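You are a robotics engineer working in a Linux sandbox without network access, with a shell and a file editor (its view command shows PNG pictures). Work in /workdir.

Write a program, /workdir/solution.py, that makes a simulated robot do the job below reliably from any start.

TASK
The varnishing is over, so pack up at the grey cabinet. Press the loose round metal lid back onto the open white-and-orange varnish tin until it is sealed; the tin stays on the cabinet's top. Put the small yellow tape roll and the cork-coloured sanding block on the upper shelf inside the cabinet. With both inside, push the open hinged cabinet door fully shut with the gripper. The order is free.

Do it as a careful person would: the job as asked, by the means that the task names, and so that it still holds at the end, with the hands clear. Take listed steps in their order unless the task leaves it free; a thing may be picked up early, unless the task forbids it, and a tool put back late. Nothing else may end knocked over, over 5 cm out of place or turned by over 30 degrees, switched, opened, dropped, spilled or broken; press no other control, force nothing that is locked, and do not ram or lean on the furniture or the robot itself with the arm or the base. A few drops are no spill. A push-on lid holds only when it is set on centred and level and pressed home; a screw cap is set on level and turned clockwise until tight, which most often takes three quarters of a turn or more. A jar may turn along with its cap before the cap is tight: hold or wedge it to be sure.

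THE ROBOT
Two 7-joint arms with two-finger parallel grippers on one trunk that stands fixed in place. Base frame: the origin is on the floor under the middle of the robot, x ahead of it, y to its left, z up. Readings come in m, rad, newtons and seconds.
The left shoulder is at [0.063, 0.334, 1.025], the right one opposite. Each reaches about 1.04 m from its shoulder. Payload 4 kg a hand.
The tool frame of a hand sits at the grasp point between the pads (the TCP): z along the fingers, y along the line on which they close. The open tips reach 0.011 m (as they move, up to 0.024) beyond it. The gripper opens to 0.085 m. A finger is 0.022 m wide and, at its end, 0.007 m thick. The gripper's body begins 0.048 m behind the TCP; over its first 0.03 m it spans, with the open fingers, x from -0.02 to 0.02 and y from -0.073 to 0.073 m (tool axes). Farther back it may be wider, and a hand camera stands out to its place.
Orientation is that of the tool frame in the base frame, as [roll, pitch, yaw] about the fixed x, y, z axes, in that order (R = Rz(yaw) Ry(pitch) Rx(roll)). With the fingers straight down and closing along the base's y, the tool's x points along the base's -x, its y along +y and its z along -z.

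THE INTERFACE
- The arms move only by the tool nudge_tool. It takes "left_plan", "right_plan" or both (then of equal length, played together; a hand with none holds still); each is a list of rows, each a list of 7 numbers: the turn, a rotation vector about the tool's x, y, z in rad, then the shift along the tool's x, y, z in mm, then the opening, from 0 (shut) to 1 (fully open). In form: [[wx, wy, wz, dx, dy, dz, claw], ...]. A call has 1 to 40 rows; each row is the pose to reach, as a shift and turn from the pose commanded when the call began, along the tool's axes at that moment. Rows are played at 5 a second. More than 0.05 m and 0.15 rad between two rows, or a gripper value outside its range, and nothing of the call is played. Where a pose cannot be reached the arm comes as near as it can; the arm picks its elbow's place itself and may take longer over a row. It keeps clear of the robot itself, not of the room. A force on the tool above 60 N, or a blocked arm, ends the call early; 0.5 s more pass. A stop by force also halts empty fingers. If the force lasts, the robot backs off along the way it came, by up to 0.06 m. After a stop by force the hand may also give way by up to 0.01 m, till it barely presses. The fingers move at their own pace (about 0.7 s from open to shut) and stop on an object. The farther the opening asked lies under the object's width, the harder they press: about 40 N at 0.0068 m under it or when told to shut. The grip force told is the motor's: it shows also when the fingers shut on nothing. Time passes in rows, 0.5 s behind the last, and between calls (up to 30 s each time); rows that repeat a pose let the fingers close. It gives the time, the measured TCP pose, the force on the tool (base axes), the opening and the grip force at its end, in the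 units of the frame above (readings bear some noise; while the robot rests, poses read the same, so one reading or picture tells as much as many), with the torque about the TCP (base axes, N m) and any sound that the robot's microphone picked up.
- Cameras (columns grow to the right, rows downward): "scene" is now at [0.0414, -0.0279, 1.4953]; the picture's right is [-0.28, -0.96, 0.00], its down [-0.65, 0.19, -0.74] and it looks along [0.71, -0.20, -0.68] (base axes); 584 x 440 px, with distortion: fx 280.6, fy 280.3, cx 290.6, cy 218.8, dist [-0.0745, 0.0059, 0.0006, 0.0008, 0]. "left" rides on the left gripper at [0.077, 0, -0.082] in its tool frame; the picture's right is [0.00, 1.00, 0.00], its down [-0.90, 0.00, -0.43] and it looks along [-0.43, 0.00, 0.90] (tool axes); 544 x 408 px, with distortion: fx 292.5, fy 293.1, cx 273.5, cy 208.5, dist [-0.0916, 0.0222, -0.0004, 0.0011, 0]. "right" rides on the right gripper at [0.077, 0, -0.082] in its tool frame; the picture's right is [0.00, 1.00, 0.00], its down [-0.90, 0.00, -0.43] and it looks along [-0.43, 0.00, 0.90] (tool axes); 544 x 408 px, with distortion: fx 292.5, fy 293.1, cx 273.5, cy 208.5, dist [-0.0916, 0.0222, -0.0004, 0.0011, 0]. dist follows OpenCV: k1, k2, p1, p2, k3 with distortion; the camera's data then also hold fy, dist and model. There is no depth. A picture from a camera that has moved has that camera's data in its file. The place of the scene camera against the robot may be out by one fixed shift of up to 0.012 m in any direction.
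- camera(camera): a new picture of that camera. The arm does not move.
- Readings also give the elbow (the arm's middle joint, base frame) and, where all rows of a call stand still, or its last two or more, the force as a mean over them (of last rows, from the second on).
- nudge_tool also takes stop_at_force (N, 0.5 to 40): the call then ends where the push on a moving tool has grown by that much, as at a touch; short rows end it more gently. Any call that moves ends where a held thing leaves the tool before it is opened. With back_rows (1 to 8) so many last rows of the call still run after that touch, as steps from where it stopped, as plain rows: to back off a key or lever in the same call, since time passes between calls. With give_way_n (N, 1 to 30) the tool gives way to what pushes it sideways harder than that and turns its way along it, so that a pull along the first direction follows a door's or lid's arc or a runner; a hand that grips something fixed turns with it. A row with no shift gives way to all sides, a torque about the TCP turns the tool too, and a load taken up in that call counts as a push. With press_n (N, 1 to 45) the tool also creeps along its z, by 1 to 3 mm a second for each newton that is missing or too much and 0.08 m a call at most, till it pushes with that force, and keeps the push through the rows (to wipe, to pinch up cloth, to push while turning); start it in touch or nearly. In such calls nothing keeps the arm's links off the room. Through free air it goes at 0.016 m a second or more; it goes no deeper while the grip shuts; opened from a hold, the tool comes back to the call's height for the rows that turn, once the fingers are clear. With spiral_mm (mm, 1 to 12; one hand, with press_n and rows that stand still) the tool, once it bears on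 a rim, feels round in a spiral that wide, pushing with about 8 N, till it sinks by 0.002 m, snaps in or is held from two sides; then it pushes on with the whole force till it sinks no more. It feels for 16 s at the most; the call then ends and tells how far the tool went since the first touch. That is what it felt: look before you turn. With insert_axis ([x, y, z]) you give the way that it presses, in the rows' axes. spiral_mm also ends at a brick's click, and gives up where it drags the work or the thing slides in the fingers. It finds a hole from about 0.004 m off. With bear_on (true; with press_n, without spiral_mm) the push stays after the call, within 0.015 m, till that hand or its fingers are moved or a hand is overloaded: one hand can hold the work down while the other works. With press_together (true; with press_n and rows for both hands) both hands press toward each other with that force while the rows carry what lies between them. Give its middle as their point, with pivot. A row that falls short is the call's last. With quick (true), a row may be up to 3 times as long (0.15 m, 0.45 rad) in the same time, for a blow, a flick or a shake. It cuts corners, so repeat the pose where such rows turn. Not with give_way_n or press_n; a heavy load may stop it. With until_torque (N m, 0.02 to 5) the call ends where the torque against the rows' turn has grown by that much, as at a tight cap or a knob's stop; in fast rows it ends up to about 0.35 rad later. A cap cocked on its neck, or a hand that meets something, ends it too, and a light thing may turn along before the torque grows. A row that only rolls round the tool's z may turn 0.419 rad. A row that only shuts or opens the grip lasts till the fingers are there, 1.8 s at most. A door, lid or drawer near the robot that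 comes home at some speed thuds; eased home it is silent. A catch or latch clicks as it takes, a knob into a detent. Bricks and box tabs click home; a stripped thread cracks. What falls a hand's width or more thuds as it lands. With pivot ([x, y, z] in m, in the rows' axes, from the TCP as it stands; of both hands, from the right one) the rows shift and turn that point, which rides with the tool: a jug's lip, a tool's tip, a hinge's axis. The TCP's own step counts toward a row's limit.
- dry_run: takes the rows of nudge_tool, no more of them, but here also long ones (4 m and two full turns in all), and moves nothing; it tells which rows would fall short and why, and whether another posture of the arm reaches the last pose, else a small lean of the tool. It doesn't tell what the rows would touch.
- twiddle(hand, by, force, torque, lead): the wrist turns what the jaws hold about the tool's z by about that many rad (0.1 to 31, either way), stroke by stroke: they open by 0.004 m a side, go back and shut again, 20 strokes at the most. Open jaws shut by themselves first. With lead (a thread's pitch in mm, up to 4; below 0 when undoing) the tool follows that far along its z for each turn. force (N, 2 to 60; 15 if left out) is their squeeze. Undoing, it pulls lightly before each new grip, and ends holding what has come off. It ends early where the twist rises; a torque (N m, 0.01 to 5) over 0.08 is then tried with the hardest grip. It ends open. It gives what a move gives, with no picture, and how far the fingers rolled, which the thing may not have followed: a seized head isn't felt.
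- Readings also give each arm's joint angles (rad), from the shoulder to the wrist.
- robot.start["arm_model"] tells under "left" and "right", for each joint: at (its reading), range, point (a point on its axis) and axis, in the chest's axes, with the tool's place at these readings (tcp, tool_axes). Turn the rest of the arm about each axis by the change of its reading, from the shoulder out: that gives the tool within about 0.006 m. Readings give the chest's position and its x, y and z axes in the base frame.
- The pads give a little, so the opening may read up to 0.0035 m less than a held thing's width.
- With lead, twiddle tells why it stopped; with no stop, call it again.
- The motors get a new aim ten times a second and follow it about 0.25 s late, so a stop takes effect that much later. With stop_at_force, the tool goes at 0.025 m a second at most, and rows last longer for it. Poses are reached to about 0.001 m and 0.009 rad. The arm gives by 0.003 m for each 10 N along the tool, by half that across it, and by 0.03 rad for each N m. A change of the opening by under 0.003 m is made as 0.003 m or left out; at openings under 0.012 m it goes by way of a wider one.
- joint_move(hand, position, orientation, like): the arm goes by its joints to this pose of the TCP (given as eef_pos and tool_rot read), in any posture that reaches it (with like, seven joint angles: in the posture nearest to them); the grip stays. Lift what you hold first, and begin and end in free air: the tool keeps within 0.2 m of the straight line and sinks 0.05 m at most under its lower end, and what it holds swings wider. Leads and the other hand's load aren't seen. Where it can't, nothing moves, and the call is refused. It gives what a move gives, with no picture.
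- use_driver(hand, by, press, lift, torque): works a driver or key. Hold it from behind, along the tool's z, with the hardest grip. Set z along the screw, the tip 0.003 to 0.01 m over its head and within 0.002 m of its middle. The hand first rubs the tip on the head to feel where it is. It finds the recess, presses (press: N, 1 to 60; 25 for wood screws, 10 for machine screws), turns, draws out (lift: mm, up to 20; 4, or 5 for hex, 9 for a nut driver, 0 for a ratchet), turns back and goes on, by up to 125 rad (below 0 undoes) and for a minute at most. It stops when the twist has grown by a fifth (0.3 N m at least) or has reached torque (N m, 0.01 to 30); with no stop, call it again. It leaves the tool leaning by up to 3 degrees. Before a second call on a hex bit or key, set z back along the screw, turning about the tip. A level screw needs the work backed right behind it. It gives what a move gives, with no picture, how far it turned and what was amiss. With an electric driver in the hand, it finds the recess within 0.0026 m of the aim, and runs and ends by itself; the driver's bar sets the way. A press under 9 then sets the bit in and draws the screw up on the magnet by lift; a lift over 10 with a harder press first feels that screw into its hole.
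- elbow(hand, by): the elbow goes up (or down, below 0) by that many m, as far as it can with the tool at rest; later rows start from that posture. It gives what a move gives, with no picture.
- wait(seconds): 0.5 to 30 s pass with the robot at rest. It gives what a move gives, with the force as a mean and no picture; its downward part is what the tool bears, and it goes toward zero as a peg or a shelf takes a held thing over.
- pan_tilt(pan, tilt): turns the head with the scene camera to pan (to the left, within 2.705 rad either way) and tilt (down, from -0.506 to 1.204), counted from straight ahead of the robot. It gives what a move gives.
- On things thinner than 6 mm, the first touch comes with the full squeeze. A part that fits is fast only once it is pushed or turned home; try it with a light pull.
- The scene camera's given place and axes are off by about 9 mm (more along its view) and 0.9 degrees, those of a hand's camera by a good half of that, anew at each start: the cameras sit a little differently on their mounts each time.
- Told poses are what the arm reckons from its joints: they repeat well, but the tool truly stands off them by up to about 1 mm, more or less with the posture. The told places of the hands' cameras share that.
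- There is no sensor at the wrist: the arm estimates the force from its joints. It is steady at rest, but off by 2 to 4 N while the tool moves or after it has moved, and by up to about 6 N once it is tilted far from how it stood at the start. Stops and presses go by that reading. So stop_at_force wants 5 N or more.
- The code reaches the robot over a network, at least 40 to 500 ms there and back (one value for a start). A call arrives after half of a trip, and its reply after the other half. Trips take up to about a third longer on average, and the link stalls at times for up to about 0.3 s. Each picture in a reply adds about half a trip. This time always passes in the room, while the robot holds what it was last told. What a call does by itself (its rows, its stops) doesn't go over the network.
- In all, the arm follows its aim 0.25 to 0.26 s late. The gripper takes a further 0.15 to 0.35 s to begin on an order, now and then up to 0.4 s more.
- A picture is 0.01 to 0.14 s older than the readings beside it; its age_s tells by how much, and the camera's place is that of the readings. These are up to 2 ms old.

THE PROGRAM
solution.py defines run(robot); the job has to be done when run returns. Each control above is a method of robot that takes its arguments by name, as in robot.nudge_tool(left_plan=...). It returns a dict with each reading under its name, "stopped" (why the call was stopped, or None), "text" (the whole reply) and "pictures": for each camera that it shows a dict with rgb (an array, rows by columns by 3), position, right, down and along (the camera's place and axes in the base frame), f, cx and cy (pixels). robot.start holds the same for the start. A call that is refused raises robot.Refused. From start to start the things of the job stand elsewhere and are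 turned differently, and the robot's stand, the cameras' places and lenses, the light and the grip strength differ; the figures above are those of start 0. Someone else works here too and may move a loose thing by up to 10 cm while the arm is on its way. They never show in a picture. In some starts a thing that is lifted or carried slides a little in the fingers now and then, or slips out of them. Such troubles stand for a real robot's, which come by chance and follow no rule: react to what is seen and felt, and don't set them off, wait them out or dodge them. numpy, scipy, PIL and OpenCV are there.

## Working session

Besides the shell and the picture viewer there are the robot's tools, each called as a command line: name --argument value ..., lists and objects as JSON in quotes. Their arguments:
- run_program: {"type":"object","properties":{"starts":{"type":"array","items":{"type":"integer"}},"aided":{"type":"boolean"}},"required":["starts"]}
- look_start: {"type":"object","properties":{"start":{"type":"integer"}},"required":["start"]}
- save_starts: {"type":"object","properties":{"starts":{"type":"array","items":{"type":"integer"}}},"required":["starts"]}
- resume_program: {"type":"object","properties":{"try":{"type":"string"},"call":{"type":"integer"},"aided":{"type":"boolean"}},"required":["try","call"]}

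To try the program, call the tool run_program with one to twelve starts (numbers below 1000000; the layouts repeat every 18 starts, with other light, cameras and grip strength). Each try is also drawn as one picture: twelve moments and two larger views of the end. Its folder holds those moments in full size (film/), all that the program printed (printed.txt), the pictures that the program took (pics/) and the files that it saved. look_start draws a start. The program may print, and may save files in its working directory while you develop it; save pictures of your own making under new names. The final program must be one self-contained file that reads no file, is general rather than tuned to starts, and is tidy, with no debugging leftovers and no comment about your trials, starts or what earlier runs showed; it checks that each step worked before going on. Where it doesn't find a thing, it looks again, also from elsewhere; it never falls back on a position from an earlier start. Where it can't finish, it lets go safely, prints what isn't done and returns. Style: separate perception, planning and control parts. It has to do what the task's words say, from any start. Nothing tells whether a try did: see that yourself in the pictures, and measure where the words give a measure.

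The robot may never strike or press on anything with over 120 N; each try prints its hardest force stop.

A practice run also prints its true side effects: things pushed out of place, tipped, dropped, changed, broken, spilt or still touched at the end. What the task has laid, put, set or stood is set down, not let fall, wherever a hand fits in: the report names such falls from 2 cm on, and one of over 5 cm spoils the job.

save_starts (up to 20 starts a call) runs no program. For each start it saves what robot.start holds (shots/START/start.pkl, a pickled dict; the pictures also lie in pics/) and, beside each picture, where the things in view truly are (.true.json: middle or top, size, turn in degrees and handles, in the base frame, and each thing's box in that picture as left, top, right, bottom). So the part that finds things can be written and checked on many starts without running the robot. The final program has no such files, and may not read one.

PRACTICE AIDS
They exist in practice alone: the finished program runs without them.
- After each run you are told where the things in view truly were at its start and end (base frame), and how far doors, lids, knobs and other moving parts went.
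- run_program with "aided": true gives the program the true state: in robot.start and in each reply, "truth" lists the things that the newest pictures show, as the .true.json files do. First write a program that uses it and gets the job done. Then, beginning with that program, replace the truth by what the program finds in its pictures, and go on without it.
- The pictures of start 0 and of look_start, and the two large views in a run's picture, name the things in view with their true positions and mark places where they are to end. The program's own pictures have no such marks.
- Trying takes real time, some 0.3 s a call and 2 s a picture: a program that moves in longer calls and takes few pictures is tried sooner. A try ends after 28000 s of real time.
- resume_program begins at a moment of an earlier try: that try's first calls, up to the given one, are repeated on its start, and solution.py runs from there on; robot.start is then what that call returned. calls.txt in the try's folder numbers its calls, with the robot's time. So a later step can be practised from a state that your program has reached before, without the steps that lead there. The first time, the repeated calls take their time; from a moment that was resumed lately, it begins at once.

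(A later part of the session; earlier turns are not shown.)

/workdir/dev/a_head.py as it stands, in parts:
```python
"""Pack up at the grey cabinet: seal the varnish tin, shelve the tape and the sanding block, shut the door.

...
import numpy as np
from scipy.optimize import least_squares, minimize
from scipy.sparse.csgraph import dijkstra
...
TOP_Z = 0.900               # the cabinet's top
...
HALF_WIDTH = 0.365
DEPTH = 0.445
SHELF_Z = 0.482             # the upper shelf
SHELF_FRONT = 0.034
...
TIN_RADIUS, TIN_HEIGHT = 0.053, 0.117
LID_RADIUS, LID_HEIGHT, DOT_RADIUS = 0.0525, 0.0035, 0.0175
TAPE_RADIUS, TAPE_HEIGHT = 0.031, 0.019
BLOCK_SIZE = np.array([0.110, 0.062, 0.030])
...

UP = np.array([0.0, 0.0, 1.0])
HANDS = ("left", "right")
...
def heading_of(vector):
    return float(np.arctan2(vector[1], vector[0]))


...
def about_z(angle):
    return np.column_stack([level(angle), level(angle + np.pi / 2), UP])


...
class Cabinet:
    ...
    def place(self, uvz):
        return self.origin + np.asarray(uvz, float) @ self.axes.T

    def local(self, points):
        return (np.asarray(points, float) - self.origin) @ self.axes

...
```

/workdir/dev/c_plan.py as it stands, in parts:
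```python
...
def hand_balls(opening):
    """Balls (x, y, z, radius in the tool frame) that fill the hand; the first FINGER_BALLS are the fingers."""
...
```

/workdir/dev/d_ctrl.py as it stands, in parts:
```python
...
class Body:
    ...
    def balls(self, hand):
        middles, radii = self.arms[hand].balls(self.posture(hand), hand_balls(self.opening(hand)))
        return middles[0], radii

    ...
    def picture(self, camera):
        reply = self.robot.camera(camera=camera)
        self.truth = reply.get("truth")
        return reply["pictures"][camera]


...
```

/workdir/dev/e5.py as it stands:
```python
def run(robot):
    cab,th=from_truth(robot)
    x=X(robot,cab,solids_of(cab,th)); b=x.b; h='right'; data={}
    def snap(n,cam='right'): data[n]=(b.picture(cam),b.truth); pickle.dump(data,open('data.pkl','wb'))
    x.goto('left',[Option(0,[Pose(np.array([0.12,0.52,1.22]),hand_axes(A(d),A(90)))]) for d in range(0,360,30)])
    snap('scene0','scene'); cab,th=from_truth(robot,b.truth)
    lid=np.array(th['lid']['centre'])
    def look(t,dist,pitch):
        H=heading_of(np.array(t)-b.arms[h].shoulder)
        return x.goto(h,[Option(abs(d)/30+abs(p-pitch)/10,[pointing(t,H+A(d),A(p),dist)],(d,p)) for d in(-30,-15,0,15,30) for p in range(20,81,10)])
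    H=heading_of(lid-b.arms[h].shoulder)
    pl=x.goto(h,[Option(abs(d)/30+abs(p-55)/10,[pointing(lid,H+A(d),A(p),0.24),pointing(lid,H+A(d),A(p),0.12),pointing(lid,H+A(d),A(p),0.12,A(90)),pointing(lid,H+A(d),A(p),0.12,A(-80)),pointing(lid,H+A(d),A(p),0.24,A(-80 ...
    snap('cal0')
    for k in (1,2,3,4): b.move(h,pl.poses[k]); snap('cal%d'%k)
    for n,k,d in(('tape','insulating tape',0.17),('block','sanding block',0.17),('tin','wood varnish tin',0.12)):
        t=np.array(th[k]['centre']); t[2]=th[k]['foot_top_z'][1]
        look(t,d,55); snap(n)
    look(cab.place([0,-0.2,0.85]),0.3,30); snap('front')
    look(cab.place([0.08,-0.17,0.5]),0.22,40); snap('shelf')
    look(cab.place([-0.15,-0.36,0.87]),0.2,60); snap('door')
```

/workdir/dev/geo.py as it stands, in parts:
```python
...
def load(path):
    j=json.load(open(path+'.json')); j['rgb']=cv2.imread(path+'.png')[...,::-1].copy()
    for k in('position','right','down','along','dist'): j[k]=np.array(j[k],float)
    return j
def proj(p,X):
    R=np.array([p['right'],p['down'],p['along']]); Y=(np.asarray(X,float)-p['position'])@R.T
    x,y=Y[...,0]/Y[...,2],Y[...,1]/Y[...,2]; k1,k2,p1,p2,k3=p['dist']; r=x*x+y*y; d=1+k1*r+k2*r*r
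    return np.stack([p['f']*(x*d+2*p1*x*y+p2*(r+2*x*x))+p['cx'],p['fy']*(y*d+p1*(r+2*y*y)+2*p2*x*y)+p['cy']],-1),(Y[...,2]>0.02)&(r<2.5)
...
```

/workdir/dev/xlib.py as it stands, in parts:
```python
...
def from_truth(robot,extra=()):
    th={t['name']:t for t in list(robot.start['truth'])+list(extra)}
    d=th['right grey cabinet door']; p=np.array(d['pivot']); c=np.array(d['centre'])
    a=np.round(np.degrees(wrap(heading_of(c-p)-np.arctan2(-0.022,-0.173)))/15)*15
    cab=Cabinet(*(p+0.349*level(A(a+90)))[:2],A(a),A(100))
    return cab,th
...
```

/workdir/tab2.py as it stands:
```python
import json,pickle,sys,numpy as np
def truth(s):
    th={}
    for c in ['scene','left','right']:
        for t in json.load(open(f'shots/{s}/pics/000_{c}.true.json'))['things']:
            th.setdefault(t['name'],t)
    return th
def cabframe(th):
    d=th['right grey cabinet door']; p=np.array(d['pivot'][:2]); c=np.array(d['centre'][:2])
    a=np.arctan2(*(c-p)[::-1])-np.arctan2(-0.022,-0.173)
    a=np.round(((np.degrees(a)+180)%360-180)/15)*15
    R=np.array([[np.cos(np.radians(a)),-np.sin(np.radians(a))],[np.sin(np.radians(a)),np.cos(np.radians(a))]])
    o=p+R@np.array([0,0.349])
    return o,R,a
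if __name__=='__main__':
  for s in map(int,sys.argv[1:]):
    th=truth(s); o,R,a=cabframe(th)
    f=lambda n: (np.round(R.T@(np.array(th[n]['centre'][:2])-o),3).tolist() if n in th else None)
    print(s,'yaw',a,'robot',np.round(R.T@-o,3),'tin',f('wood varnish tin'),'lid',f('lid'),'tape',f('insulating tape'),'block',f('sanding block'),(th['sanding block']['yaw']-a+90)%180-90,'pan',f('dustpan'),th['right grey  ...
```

View /tmp/m.png

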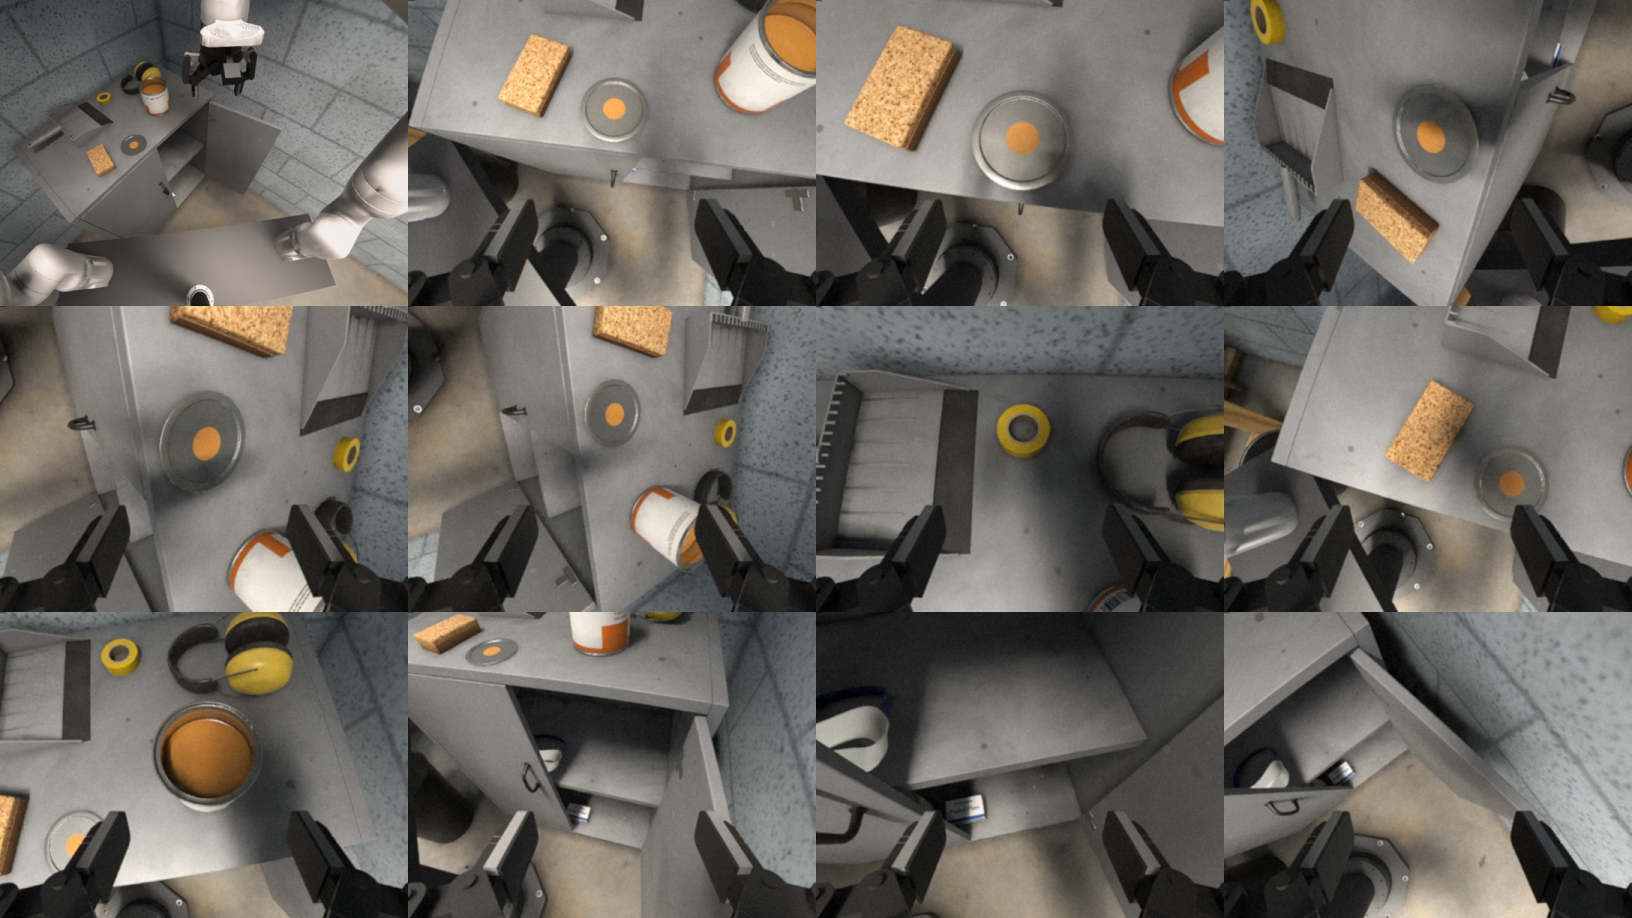

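```bash
cd /workdir/dev; python3 - <<'E'
import pickle,numpy as np,cv2,glob
from geo import *
ims=[]
for f in sorted(glob.glob('../runs/010_start*/data.pkl')):
    d=pickle.load(open(f,'rb'))
    if 'tin' not in d: continue
    p,t=d['tin']; th={x['name']:x for x in t}; c=np.array(th['wood varnish tin']['centre'])
    a=np.arange(-0.07,0.07,0.0005); A,B=np.meshgrid(-a,-a); X=np.stack([c[0]+B,c[1]+A,A*0+1.017],-1)
    uv,ok=proj(p,X); ims.append(cv2.remap(p['rgb'],uv[...,0].astype('f4'),uv[...,1].astype('f4'),cv2.INTER_CUBIC))
ims.append(ims[0]*0)
m=np.vstack([np.hstack(ims[:4]),np.hstack(ims[4:8])]); cv2.imwrite('/tmp/m.png',m[...,::-1])
import sys; sys.path.insert(0,'..')
import os; os.chdir('..')
from tab2 import *
for s in range(0,36,3):
    p=load(f'shots/{s}/pics/000_scene'); th=truth(s); o,R,a=cabframe(th)
    g=np.stack(np.meshgrid(np.linspace(0.02,0.4,30),np.linspace(-0.33,0.33,30)),-1).reshape(-1,2)@R.T+o
    uv,ok=proj(p,np.c_[g,np.full(len(g),0.9)]); uv=uv.round().astype(int); grey=np.median(p['rgb'][uv[:,1],uv[:,0]],0)
    print(s,grey)
E
```

```text
0 [86. 88. 90.]
3 [90. 89. 89.]
6 [107. 106. 101.]
9 [99.5 98.  93. ]
12 [99. 96. 88.]
15 [103. 101.  97.]
18 [110.5 106.   94. ]
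21 [108. 109. 110.]
24 [131. 129. 125.]
27 [69. 71. 68.]
30 [109. 110. 103.]
33 [103. 101.  95.]
```

View /tmp/m.png

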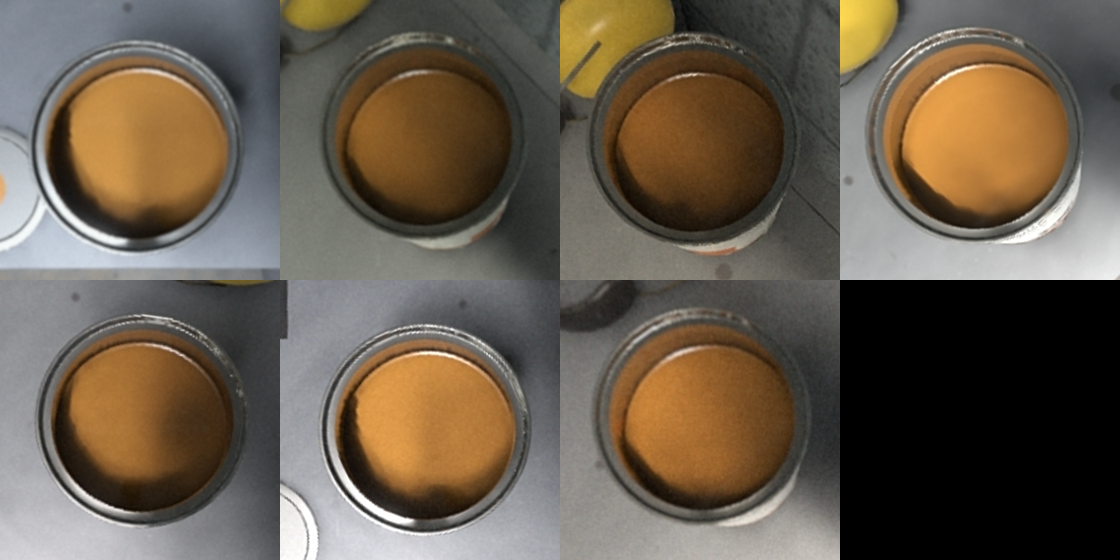

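```bash
cd /workdir/dev; cat > b_perc.py <<'E'

# ======================================================================================
# Perception
# ======================================================================================

# A patch of colour: an upright prism with that footprint, at these heights over what it stands on.
Shape = namedtuple("Shape", "colour half corner heights hole", defaults=(0.0,))
Sighting = namedtuple("Sighting", "place yaw shape score")
Surface = namedtuple("Surface", "z u_range v_range")


def round_shape(colour, radius, heights, hole=0.0):
    return Shape(colour, np.array([radius, radius]), radius, heights, hole)


def block_shape(length, width, height):
    return Shape("orange", np.array([length, width]) / 2, 0.003, tuple(np.linspace(0.001, height, 7)))


DOT = round_shape("orange", DOT_RADIUS, (0.002,))
TIN_MOUTH = round_shape("orange", 0.0435, (TIN_HEIGHT - 0.004,))
TAPE = round_shape("yellow", TAPE_RADIUS, tuple(np.linspace(0.001, TAPE_HEIGHT, 5)), hole=0.0185)
BLOCK = block_shape(*BLOCK_SIZE)
BLOCK_ON_EDGE = block_shape(*BLOCK_SIZE[[0, 2, 1]])

TOP = Surface(TOP_Z, (0.0, DEPTH), (-HALF_WIDTH, HALF_WIDTH))
SHELF = Surface(SHELF_Z, (SHELF_FRONT, 0.30), (-0.345, 0.0))


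def ramp(value, low, high):
    return np.clip((value - low) / (high - low), 0, 1)


def outline_distance(offsets, half, corner):
    """Signed distance in the plane from a rectangle with rounded corners."""
    a, b = np.moveaxis(np.abs(offsets) - half + corner, -1, 0)
    return np.hypot(np.maximum(a, 0), np.maximum(b, 0)) + np.minimum(np.maximum(a, b), 0) - corner


class Camera:
    """A picture's camera, put right by its mounting error: a shift and a turn in its own axes."""

    def __init__(self, picture, error=np.zeros(6)):
        told = np.array([picture["right"], picture["down"], picture["along"]], float)
        self.position = np.array(picture["position"]) + error[:3] @ told
        self.axes = Rotation.from_rotvec(error[3:]).as_matrix() @ told
        self.focal = np.array([picture["f"], picture.get("fy", picture["f"])])
        self.middle = np.array([picture["cx"], picture["cy"]])
        self.distortion = np.array(picture.get("dist", np.zeros(5)), float)
        self.size = np.array(picture["rgb"].shape[1::-1])

    def project(self, points):
        """The pixels of points, and which of them lie in the picture."""
        seen = (points - self.position) @ self.axes.T
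        x, y = np.moveaxis(seen[..., :2] / np.maximum(seen[..., 2:], 1e-3), -1, 0).clip(-3, 3)
        k1, k2, p1, p2, k3 = self.distortion
        r = x * x + y * y
        radial = 1 + r * (k1 + r * (k2 + r * k3))
        pixels = np.stack([x * radial + 2 * p1 * x * y + p2 * (r + 2 * x * x),
                           y * radial + 2 * p2 * x * y + p1 * (r + 2 * y * y)], axis=-1) * self.focal + self.middle
        return pixels, (r < 2.5) & ((pixels > 2) & (pixels < self.size - 3)).all(axis=-1)

    def rays(self):
        """The unit ray of each pixel."""
        pixels = np.stack(np.meshgrid(*map(np.arange, self.size)), axis=-1).reshape(-1, 1, 2)
        flat = cv2.undistortPoints((pixels - self.middle) / self.focal, np.eye(3), self.distortion)[:, 0]
        rays = np.column_stack([flat, np.ones(len(flat))]) @ self.axes
        return (rays / np.linalg.norm(rays, axis=1, keepdims=True)).reshape(*self.size[::-1], 3)


class View(Camera):
    """A picture, and which of its pixels show the room rather than the robot (given as balls)."""

    def __init__(self, picture, error, robot_balls):
        super().__init__(picture, error)
        self.picture = picture
        self.rgb = np.asarray(picture["rgb"], np.float32)
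        self.ray = self.rays()
        self.free = outline_distance(self.trace(PLATFORM_Z) - PLATFORM_MIDDLE, PLATFORM_HALF + 0.02, 0.0) > 0
        for middle, radius in zip(*robot_balls):
            far = np.linalg.norm(middle - self.position)
            if far > 1.15 * radius:
                self.free &= self.ray @ (middle - self.position) < np.sqrt(far ** 2 - (1.1 * radius) ** 2)

    def trace(self, z, pixels=...):
        """Where the rays of those pixels come down to height z."""
        ray = self.ray[pixels]
        drop = max(self.position[2] - z, 1e-4)
        return self.position[:2] + ray[..., :2] * (drop / np.maximum(-ray[..., 2:], 1e-6))

    def lookup(self, image, points, outside=0.0):
        """An image's values at the pixels of points."""
        pixels, inside = self.project(points)
        flat = np.where(inside[..., None], pixels, -9).reshape(-1, 2)
        return map_coordinates(image, flat[:, ::-1].T, order=1, cval=outside).reshape(inside.shape)

    def colours(self, cabinet, surface):
        """How orange and how yellow each pixel is, with the grey surface as the measure of white."""
        spot = cabinet.local(np.dstack([self.trace(surface.z), np.zeros(self.free.shape)]))
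        on_it = self.free & within(spot[..., 0], *surface.u_range) & within(spot[..., 1], *surface.v_range)
        smooth = cv2.GaussianBlur(self.rgb, (0, 0), 0.8)
        sample = smooth[on_it if on_it.sum() > 300 else self.free] + 1
        tint = np.median(sample / sample.mean(axis=1, keepdims=True), axis=0)
        red, green, blue = np.moveaxis(smooth / tint, -1, 0)
        warm = ramp((red - blue) / (red + green + blue + 15), 0.07, 0.19)
        yellow = ramp((green - blue) / np.maximum(red - blue, 1), 0.66, 0.78)
        return {"orange": warm * (1 - yellow), "yellow": warm * yellow}


def within(values, low, high):
    return (values > low) & (values < high)


def miss_distance(view, pixels, shape, foot, x, y, yaw):
    """How far the rays of those pixels pass outside the shape, as it stands at that place on height foot."""
    turn = about_z(yaw)[:2, :2]
    offsets = [(view.trace(foot + height, pixels) - (x, y)) @ turn for height in shape.heights]
    miss = np.min([outline_distance(offset, shape.half, shape.corner) for offset in offsets], axis=0)
    return np.maximum(miss, shape.hole - np.linalg.norm(offsets[-1], axis=-1)) if shape.hole else miss


def fit_shape(view, colour, usable, shape, foot, guess):
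    """Move the shape from the guess (x, y, yaw) till it covers its patch of colour; the score is their overlap."""
    turning = shape.corner < shape.half.max()
    pose, extent = np.array(guess, float), np.hypot(*shape.half) + shape.heights[-1] - shape.heights[0]
    grain = np.linalg.norm(view.position - [*pose[:2], foot + shape.heights[-1]]) / view.focal[0]
    near = np.nonzero(usable & (np.linalg.norm(view.trace(foot + shape.heights[-1]) - pose[:2], axis=-1) < extent + 0.04))
    near = tuple(index[::len(near[0]) // 9000 + 1] for index in near)
    for softness, band in ((max(0.003, grain), 0.02), (0.8 * grain, 0.004 + 2 * grain)):
        chosen = np.abs(miss_distance(view, near, shape, foot, *pose)) < band
        pixels = tuple(index[chosen] for index in near)
        if len(pixels[0]) < 20:
            return None

        def mismatch(free):
            miss = miss_distance(view, pixels, shape, foot, *free[:2], free[-1] if turning else 0.0)
            return 0.5 - 0.5 * np.tanh(miss / softness) - colour[pixels]

        count = 3 if turning else 2
        pose[:count] = least_squares(mismatch, pose[:count], x_scale=[0.01, 0.01, 0.2][:count], max_nfev=12).x
    miss = miss_distance(view, near, shape, foot, *pose)
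    inside, patch = miss < 0, (colour[near] > 0.5) & (miss < 0.008 + grain)
    grid = np.mgrid[-1:1:9j, -1:1:9j].reshape(2, -1).T * shape.half * 0.85 @ about_z(pose[2])[:2, :2].T + pose[:2]
    shown = view.lookup(usable.astype(np.float32), np.column_stack([grid, np.full(81, foot + shape.heights[-1])])).mean()
    score = (inside & patch).sum() / max((inside | patch).sum(), 1) * min(1.0, shown / 0.7)
    return Sighting(np.array([*pose[:2], foot]), pose[2], shape, score)


def sightings(view, cabinet, surface, shape, foot=None, tin=None, tries=3):
    """The places on a surface where the picture shows the shape, best first. A tin that stands there hides things."""
    foot = surface.z if foot is None else foot
    colour, usable, cell = view.colours(cabinet, surface)[shape.colour], view.free.copy(), 0.004
    if tin is not None:
        body = round_shape(None, TIN_RADIUS + 0.004, tuple(np.linspace(0, TIN_HEIGHT, 9)))
        usable &= miss_distance(view, ..., body, TOP_Z, *tin[:2], 0.0) > 0
    u, v = np.meshgrid(np.arange(surface.u_range[0] - 0.05, surface.u_range[1] + 0.03, cell),
                       np.arange(surface.v_range[0] - 0.05, surface.v_range[1] + 0.05, cell))
    places = cabinet.place(np.dstack([u, v, np.full(u.shape, foot + np.mean(shape.heights))]))
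    plan = view.lookup(colour * usable, places).astype(np.float32)
    spread = np.sqrt(shape.half.prod()) / cell
    blob = cv2.GaussianBlur(plan, (0, 0), 0.7 * spread) - cv2.GaussianBlur(plan, (0, 0), 1.4 * spread)
    peaks = np.argwhere((blob >= cv2.dilate(blob, np.ones((9, 9)))) & (blob > 0.06))
    found = []
    for peak in sorted(map(tuple, peaks), key=lambda peak: -blob[peak])[:tries]:
        offsets = (places - places[peak])[..., :2]
        offsets = offsets[(plan > 0.5) & (np.linalg.norm(offsets, axis=-1) < 0.07)]
        yaw = heading_of(np.linalg.eigh(offsets.T @ offsets)[1][:, 1])
        seen = fit_shape(view, colour, usable, shape, foot, (*places[peak][:2], yaw))
        if seen is not None:
            u, v, _ = cabinet.local(seen.place)
            if within(u, *(surface.u_range + np.array([-0.03, 0.03]))) and within(v, *(surface.v_range + np.array([-0.03, 0.03]))):
                found.append(seen)
    return sorted(found, key=lambda seen: -seen.score)


def mounting_error(shots, height):
    """A hand camera's mounting error, from pictures and the pixels where they show one point of known height.

    Returns the error, the point, and the worst misfit in pixels.
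    """
    def misfit(values):
        point = np.r_[values[6:], height]
        return np.concatenate([Camera(picture, values[:6]).project(point)[0] - pixel for picture, pixel, _ in shots])

    def residuals(values):
        return np.r_[misfit(values) / 0.7, values[:3] / 0.005, values[3:6] / 0.009]

    values = least_squares(residuals, np.r_[np.zeros(6), shots[-1][2][:2]], x_scale=0.005).x
    return values[:6], np.r_[values[6:], height], np.abs(misfit(values)).max()

E
python3 - <<'E'
s=open('a_head.py').read()
s=s.replace("from scipy.optimize","from scipy.ndimage import map_coordinates\nfrom scipy.optimize")
s=s.replace("UP = np.array","PLATFORM_MIDDLE, PLATFORM_HALF, PLATFORM_Z = np.array([0.035, 0.0]), np.array([0.13, 0.45]), 0.745\n\nUP = np.array")
open('a_head.py','w').write(s)
E
cat > off.py <<'E'
import pickle,glob,json,time,sys,os
D=os.path.dirname(os.path.abspath(__file__))+'/'
for f in('a_head','b_perc','b_cab','c_plan','d_ctrl','xlib'):
    if os.path.exists(D+f+'.py'): exec(compile(open(D+f+'.py').read(),f,'exec'))
np.set_printoptions(precision=4, suppress=True, linewidth=200)
def hand_only(p,w=0.085):
    Rc=np.array([p['right'],p['down'],p['along']]); Rt=np.array([[0,1,0],[-0.9022,0,-0.4314],[-0.4314,0,0.9022]])
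    R=Rc.T@Rt; t=p['position']-R@[0.077,0,-0.082]; b=hand_balls(w); return t+b[:,:3]@R.T,b[:,3]
def start_of(s):
    d=pickle.load(open(D+f'../shots/{s}/start.pkl','rb')); th={}
    for c in ['scene','left','right']:
        for t in json.load(open(D+f'../shots/{s}/pics/000_{c}.true.json'))['things']: th.setdefault(t['name'],t)
    d['truth']=list(th.values())
    class R: start=d
    cab,th=from_truth(R); return R,cab,th
def all_balls(b):
    l,r=b.balls('left'),b.balls('right'); return np.vstack([l[0],r[0]]),np.r_[l[1],r[1]]
E
cat > t1.py <<'E'
from off import *
out={}
for f in sorted(glob.glob('../runs/010_start*/data.pkl')):
    d=pickle.load(open(f,'rb')); s=int(f.split('start')[1].split('/')[0])
    if 'tin' not in d: continue
    R,cab,th=start_of(s); shots=[]; t=time.time(); sc=[]
    for k in range(5):
        p=d['cal%d'%k][0]; v=View(p,np.zeros(6),hand_only(p)); ss=sightings(v,cab,TOP,DOT); g=ss[0]; sc.append([round(x.score,2) for x in ss[:2]])
        shots.append((p,v.project(g.place+UP*0.002)[0],g.place))
    e,pt,mis=mounting_error(shots,0.902); out[s]=e
    print(s,'err',np.round(e[:3]*1000,1),np.round(np.degrees(e[3:]),2),'dot',np.round((pt-th['lid']['centre'])[:2]*1000,1),'misfit',round(mis,2),np.array(sc,dtype=object).tolist().__repr__().replace('np.float64',''),round(time.time()-t,1))
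    for n,k,sh in(('tape','insulating tape',TAPE),('block','sanding block',BLOCK),('tin','wood varnish tin',TIN_MOUTH)):
        p=d[n][0]; v=View(p,e,hand_only(p)); ss=sightings(v,cab,TOP,sh); g=ss[0]
        print('     ',n,np.round((g.place-th[k]['centre'])[:2]*1000,1),round((np.degrees(g.yaw)-th[k]['yaw']+90)%180-90,1) if n=='block' else '',[float(round(x.score,2)) for x in ss],end='')
    print()
pickle.dump(out,open('errs.pkl','wb'))
E
python3 t1.py
```

```text
0 err [ 3.7 -2.1 -0.2] [-0.08 -0.24 -0.06] dot [ 0.7 -1. ] misfit 0.28 [[(0.91), (0.51)], [(0.87), (0.48)], [(0.96), (0.58)], [(0.93), (0.6)], [(0.94), (0.68)]] 0.8
      tape [ 1.1 -1.5]  [0.83, 0.57, 0.31]      block [ 0.5 -1.4] 0.4 [0.96]      tin [ 3.5 -3.3]  [0.9, 0.23, 0.01]
13 err [-0.6  1.3 -1.1] [-0.16 -0.08 -0.04] dot [ 1.7 -0.4] misfit 0.47 [[(0.91), (0.5)], [(0.85), (0.56)], [(0.86), (0.49)], [(0.89), (0.64)], [(0.93), (0.69)]] 0.7
      tape [ 2.5 -0.9]  [0.92, 0.58, 0.36]      block [ 0.6 -1.3] 0.4 [0.91, 0.05]      tin [ 1.6 -1.9]  [0.93]
15 err [ 1.7  2.2 -0.6] [-0.05 -0.36 -0.15] dot [0.1 0.5] misfit 0.34 [[(0.92), (0.53)], [(0.87), (0.59)], [(0.92), (0.52)], [(0.9), (0.6)], [(0.94), (0.51)]] 0.8
      tape [0.5 0.7]  [0.9]      block [-0.2 -0.5] 0.0 [0.95, 0.0]      tin [-0.5  0.2]  [0.89]
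17 err [1.  2.3 0.7] [ 0.21 -0.19 -0.08] dot [0.3 0.9] misfit 0.36 [[(0.9), (0.53)], [(0.88), (0.49)], [(0.92), (0.55)], [(0.91), (0.49)], [(0.92), (0.53)]] 0.7
      tape [1.1 1.2]  [0.86, 0.64, 0.17]      block [-0. -0.] -0.8 [0.87, 0.14]      tin [ 1.3 -1.1]  [0.86]
3 err [-2.1 -0.9  1.1] [ 0.11 -0.2  -0.12] dot [0.9 0.3] misfit 0.66 [[(0.88), (0.54)], [(0.87), (0.63)], [(0.89), (0.56)], [(0.92), (0.61)], [(0.93), (0.45)]] 0.7
      tape [1.5 0.2]  [0.89, 0.58, 0.37]      block [ 0.  -0.1] 0.8 [0.96, 0.13]      tin [2.5 1.2]  [0.89, 0.12]
6 err [-0.9 -5.  -0.3] [-0.19 -0.1  -0.06] dot [0.9 0.9] misfit 0.45 [[(0.88), (0.54)], [(0.83), (0.6)], [(0.91), (0.53)], [(0.93), (0.71)], [(0.96), (0.5)]] 0.8
      tape [1.1 1.1]  [0.91]      block [1.5 0.8] 1.0 [0.95]      tin [ 3.  -1.2]  [0.9, 0.71]
7 err [-1.3 -0.6  2.3] [ 0.38 -0.03 -0.03] dot [0.9 0.2] misfit 0.31 [[(0.94), (0.46)], [(0.88), (0.51)], [(0.95), (0.53)], [(0.97), (0.55)], [(0.98), (0.6)]] 0.7
      tape [1.8 0.1]  [0.85, 0.31, 0.28]      block [ 0.5 -0.6] -0.3 [0.96, 0.14]      tin [ 0.2 -1.2]  [0.87, 0.25]
```

```bash
cd /workdir/dev; ls -la; wc -l *.py; cat a_head.py
```

```text
total 108
drwxr-xr-x 2 agent agent  4096 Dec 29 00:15 .
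drwxr-xr-x 7 agent agent  4096 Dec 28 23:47 ..
-rw-r--r-- 1 agent agent  4228 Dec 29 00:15 a_head.py
-rw-r--r-- 1 agent agent 10305 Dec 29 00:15 b_perc.py
-rw-r--r-- 1 agent agent  2834 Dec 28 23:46 base0.py
-rw-r--r-- 1 agent agent 14332 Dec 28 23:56 c_plan.py
-rw-r--r-- 1 agent agent  4401 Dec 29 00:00 d_ctrl.py
-rw-r--r-- 1 agent agent   771 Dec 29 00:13 dbg.py
-rw-r--r-- 1 agent agent   927 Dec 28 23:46 e1.py
-rw-r--r-- 1 agent agent  1888 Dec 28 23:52 e2.py
-rw-r--r-- 1 agent agent  2867 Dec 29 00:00 e3.py
-rw-r--r-- 1 agent agent   923 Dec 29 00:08 e4.py
-rw-r--r-- 1 agent agent  1447 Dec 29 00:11 e5.py
-rw-r--r-- 1 agent agent   682 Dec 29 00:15 errs.pkl
-rw-r--r-- 1 agent agent  1907 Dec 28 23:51 geo.py
-rw-r--r-- 1 agent agent  1984 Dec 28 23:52 kin0.py
-rw-r--r-- 1 agent agent   435 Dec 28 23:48 mont.py
-rw-r--r-- 1 agent agent   964 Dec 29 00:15 off.py
-rw-r--r-- 1 agent agent  1217 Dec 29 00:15 t1.py
-rw-r--r-- 1 agent agent  2232 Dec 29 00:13 xlib.py
  134 a_head.py
  190 b_perc.py
   50 base0.py
  266 c_plan.py
   97 d_ctrl.py
   11 dbg.py
   17 e1.py
   32 e2.py
   50 e3.py
   16 e4.py
   20 e5.py
   28 geo.py
   34 kin0.py
    9 mont.py
   17 off.py
   16 t1.py
   35 xlib.py
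 1022 total
"""Pack up at the grey cabinet: seal the varnish tin, shelve the tape and the sanding block, shut the door.

The file has five parts: the known shapes, perception, planning, control, and the job itself.
Lengths are in metres, angles in radians, forces in newtons, and places in the robot's base frame.
The cabinet's own frame has its origin on the floor under the middle of its front, with u running
into the cabinet and v to the left.
"""
from collections import namedtuple

import cv2
import numpy as np
from scipy.ndimage import map_coordinates
from scipy.optimize import least_squares, minimize
from scipy.sparse.csgraph import dijkstra
from scipy.spatial.transform import Rotation

# ======================================================================================
# Known shapes and plain geometry
# ======================================================================================

TOP_Z = 0.900               # the cabinet's top
TOP_THICKNESS = 0.040
HALF_WIDTH = 0.365
DEPTH = 0.445
SHELF_Z = 0.482             # the upper shelf
SHELF_FRONT = 0.034
HINGE_V = -0.349
DOOR_WIDTH = 0.347
DOOR_THICKNESS = 0.018
DOOR_TOP = 0.870
SIDE_WALL_V = -0.500

TIN_RADIUS, TIN_HEIGHT = 0.053, 0.117
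LID_RADIUS, LID_HEIGHT, DOT_RADIUS = 0.0525, 0.0035, 0.0175
TAPE_RADIUS, TAPE_HEIGHT = 0.031, 0.019
BLOCK_SIZE = np.array([0.110, 0.062, 0.030])
RIM_Z = TOP_Z + TIN_HEIGHT

FULL_OPENING = 0.085
FINGER_WIDTH = 0.022
FINGER_THICKNESS = 0.007

PLATFORM_MIDDLE, PLATFORM_HALF, PLATFORM_Z = np.array([0.035, 0.0]), np.array([0.13, 0.45]), 0.745

UP = np.array([0.0, 0.0, 1.0])
HANDS = ("left", "right")

Pose = namedtuple("Pose", "p R")


class Trouble(Exception):
    """A step did not work out."""


def unit(vector):
    vector = np.asarray(vector, float)
    return vector / np.linalg.norm(vector)


def level(heading):
    """The level unit vector with that heading."""
    return np.array([np.cos(heading), np.sin(heading), 0.0])


def heading_of(vector):
    return float(np.arctan2(vector[1], vector[0]))


def wrap(angle):
    return (angle + np.pi) % (2 * np.pi) - np.pi


def about_z(angle):
    return np.column_stack([level(angle), level(angle + np.pi / 2), UP])


def at_height(point, z):
    return np.array([point[0], point[1], z])


def flat_distance(a, b):
    return float(np.hypot(a[0] - b[0], a[1] - b[1]))


def shifted(pose, shift):
    return Pose(pose.p + shift, pose.R)


def angle_between(a, b):
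    return float(Rotation.from_matrix(a.T @ b).magnitude())


def hand_axes(heading, pitch, roll=0.0):
    """Tool axes with the fingers along heading and pitch below level; at roll 0 the camera is on top."""
    z = level(heading) * np.cos(pitch) - UP * np.sin(pitch)
    x = level(heading) * np.sin(pitch) + UP * np.cos(pitch)
    return np.column_stack([x, np.cross(z, x), z]) @ about_z(roll)


def tip_reach(opening):
    """How far the finger tips stand beyond the TCP at that opening."""
    return float(np.sqrt(0.0575 ** 2 - (opening / 2 - 0.0056) ** 2)) - 0.0332


def between(a, b, count):
    """count evenly spaced poses after a, the last of them b."""
    turn = Rotation.from_matrix(a.R.T @ b.R).as_rotvec()
    return [Pose(a.p + (b.p - a.p) * t, a.R @ Rotation.from_rotvec(turn * t).as_matrix())
            for t in np.arange(1, count + 1) / count]


def steps_needed(a, b, step, turn):
    return max(1, int(np.ceil(max(np.linalg.norm(b.p - a.p) / step, angle_between(a.R, b.R) / turn))))


class Cabinet:
    """Where the cabinet stands, and how far its right door is open."""

    def __init__(self, x, y, yaw, door):
        self.origin, self.yaw, self.door = np.array([x, y, 0.0]), yaw, door
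        self.axes = about_z(yaw)
        self.inward, self.leftward = self.axes[:, 0], self.axes[:, 1]

    def place(self, uvz):
        return self.origin + np.asarray(uvz, float) @ self.axes.T

    def local(self, points):
        return (np.asarray(points, float) - self.origin) @ self.axes

    def on_door(self, along, out, z, angle=None):
        """The point so far along the door from its hinge and so far out from its outer face."""
        angle = self.door if angle is None else angle
        return self.place(np.array([0.0, HINGE_V, z]) + about_z(angle) @ [-out, along, 0.0])
```

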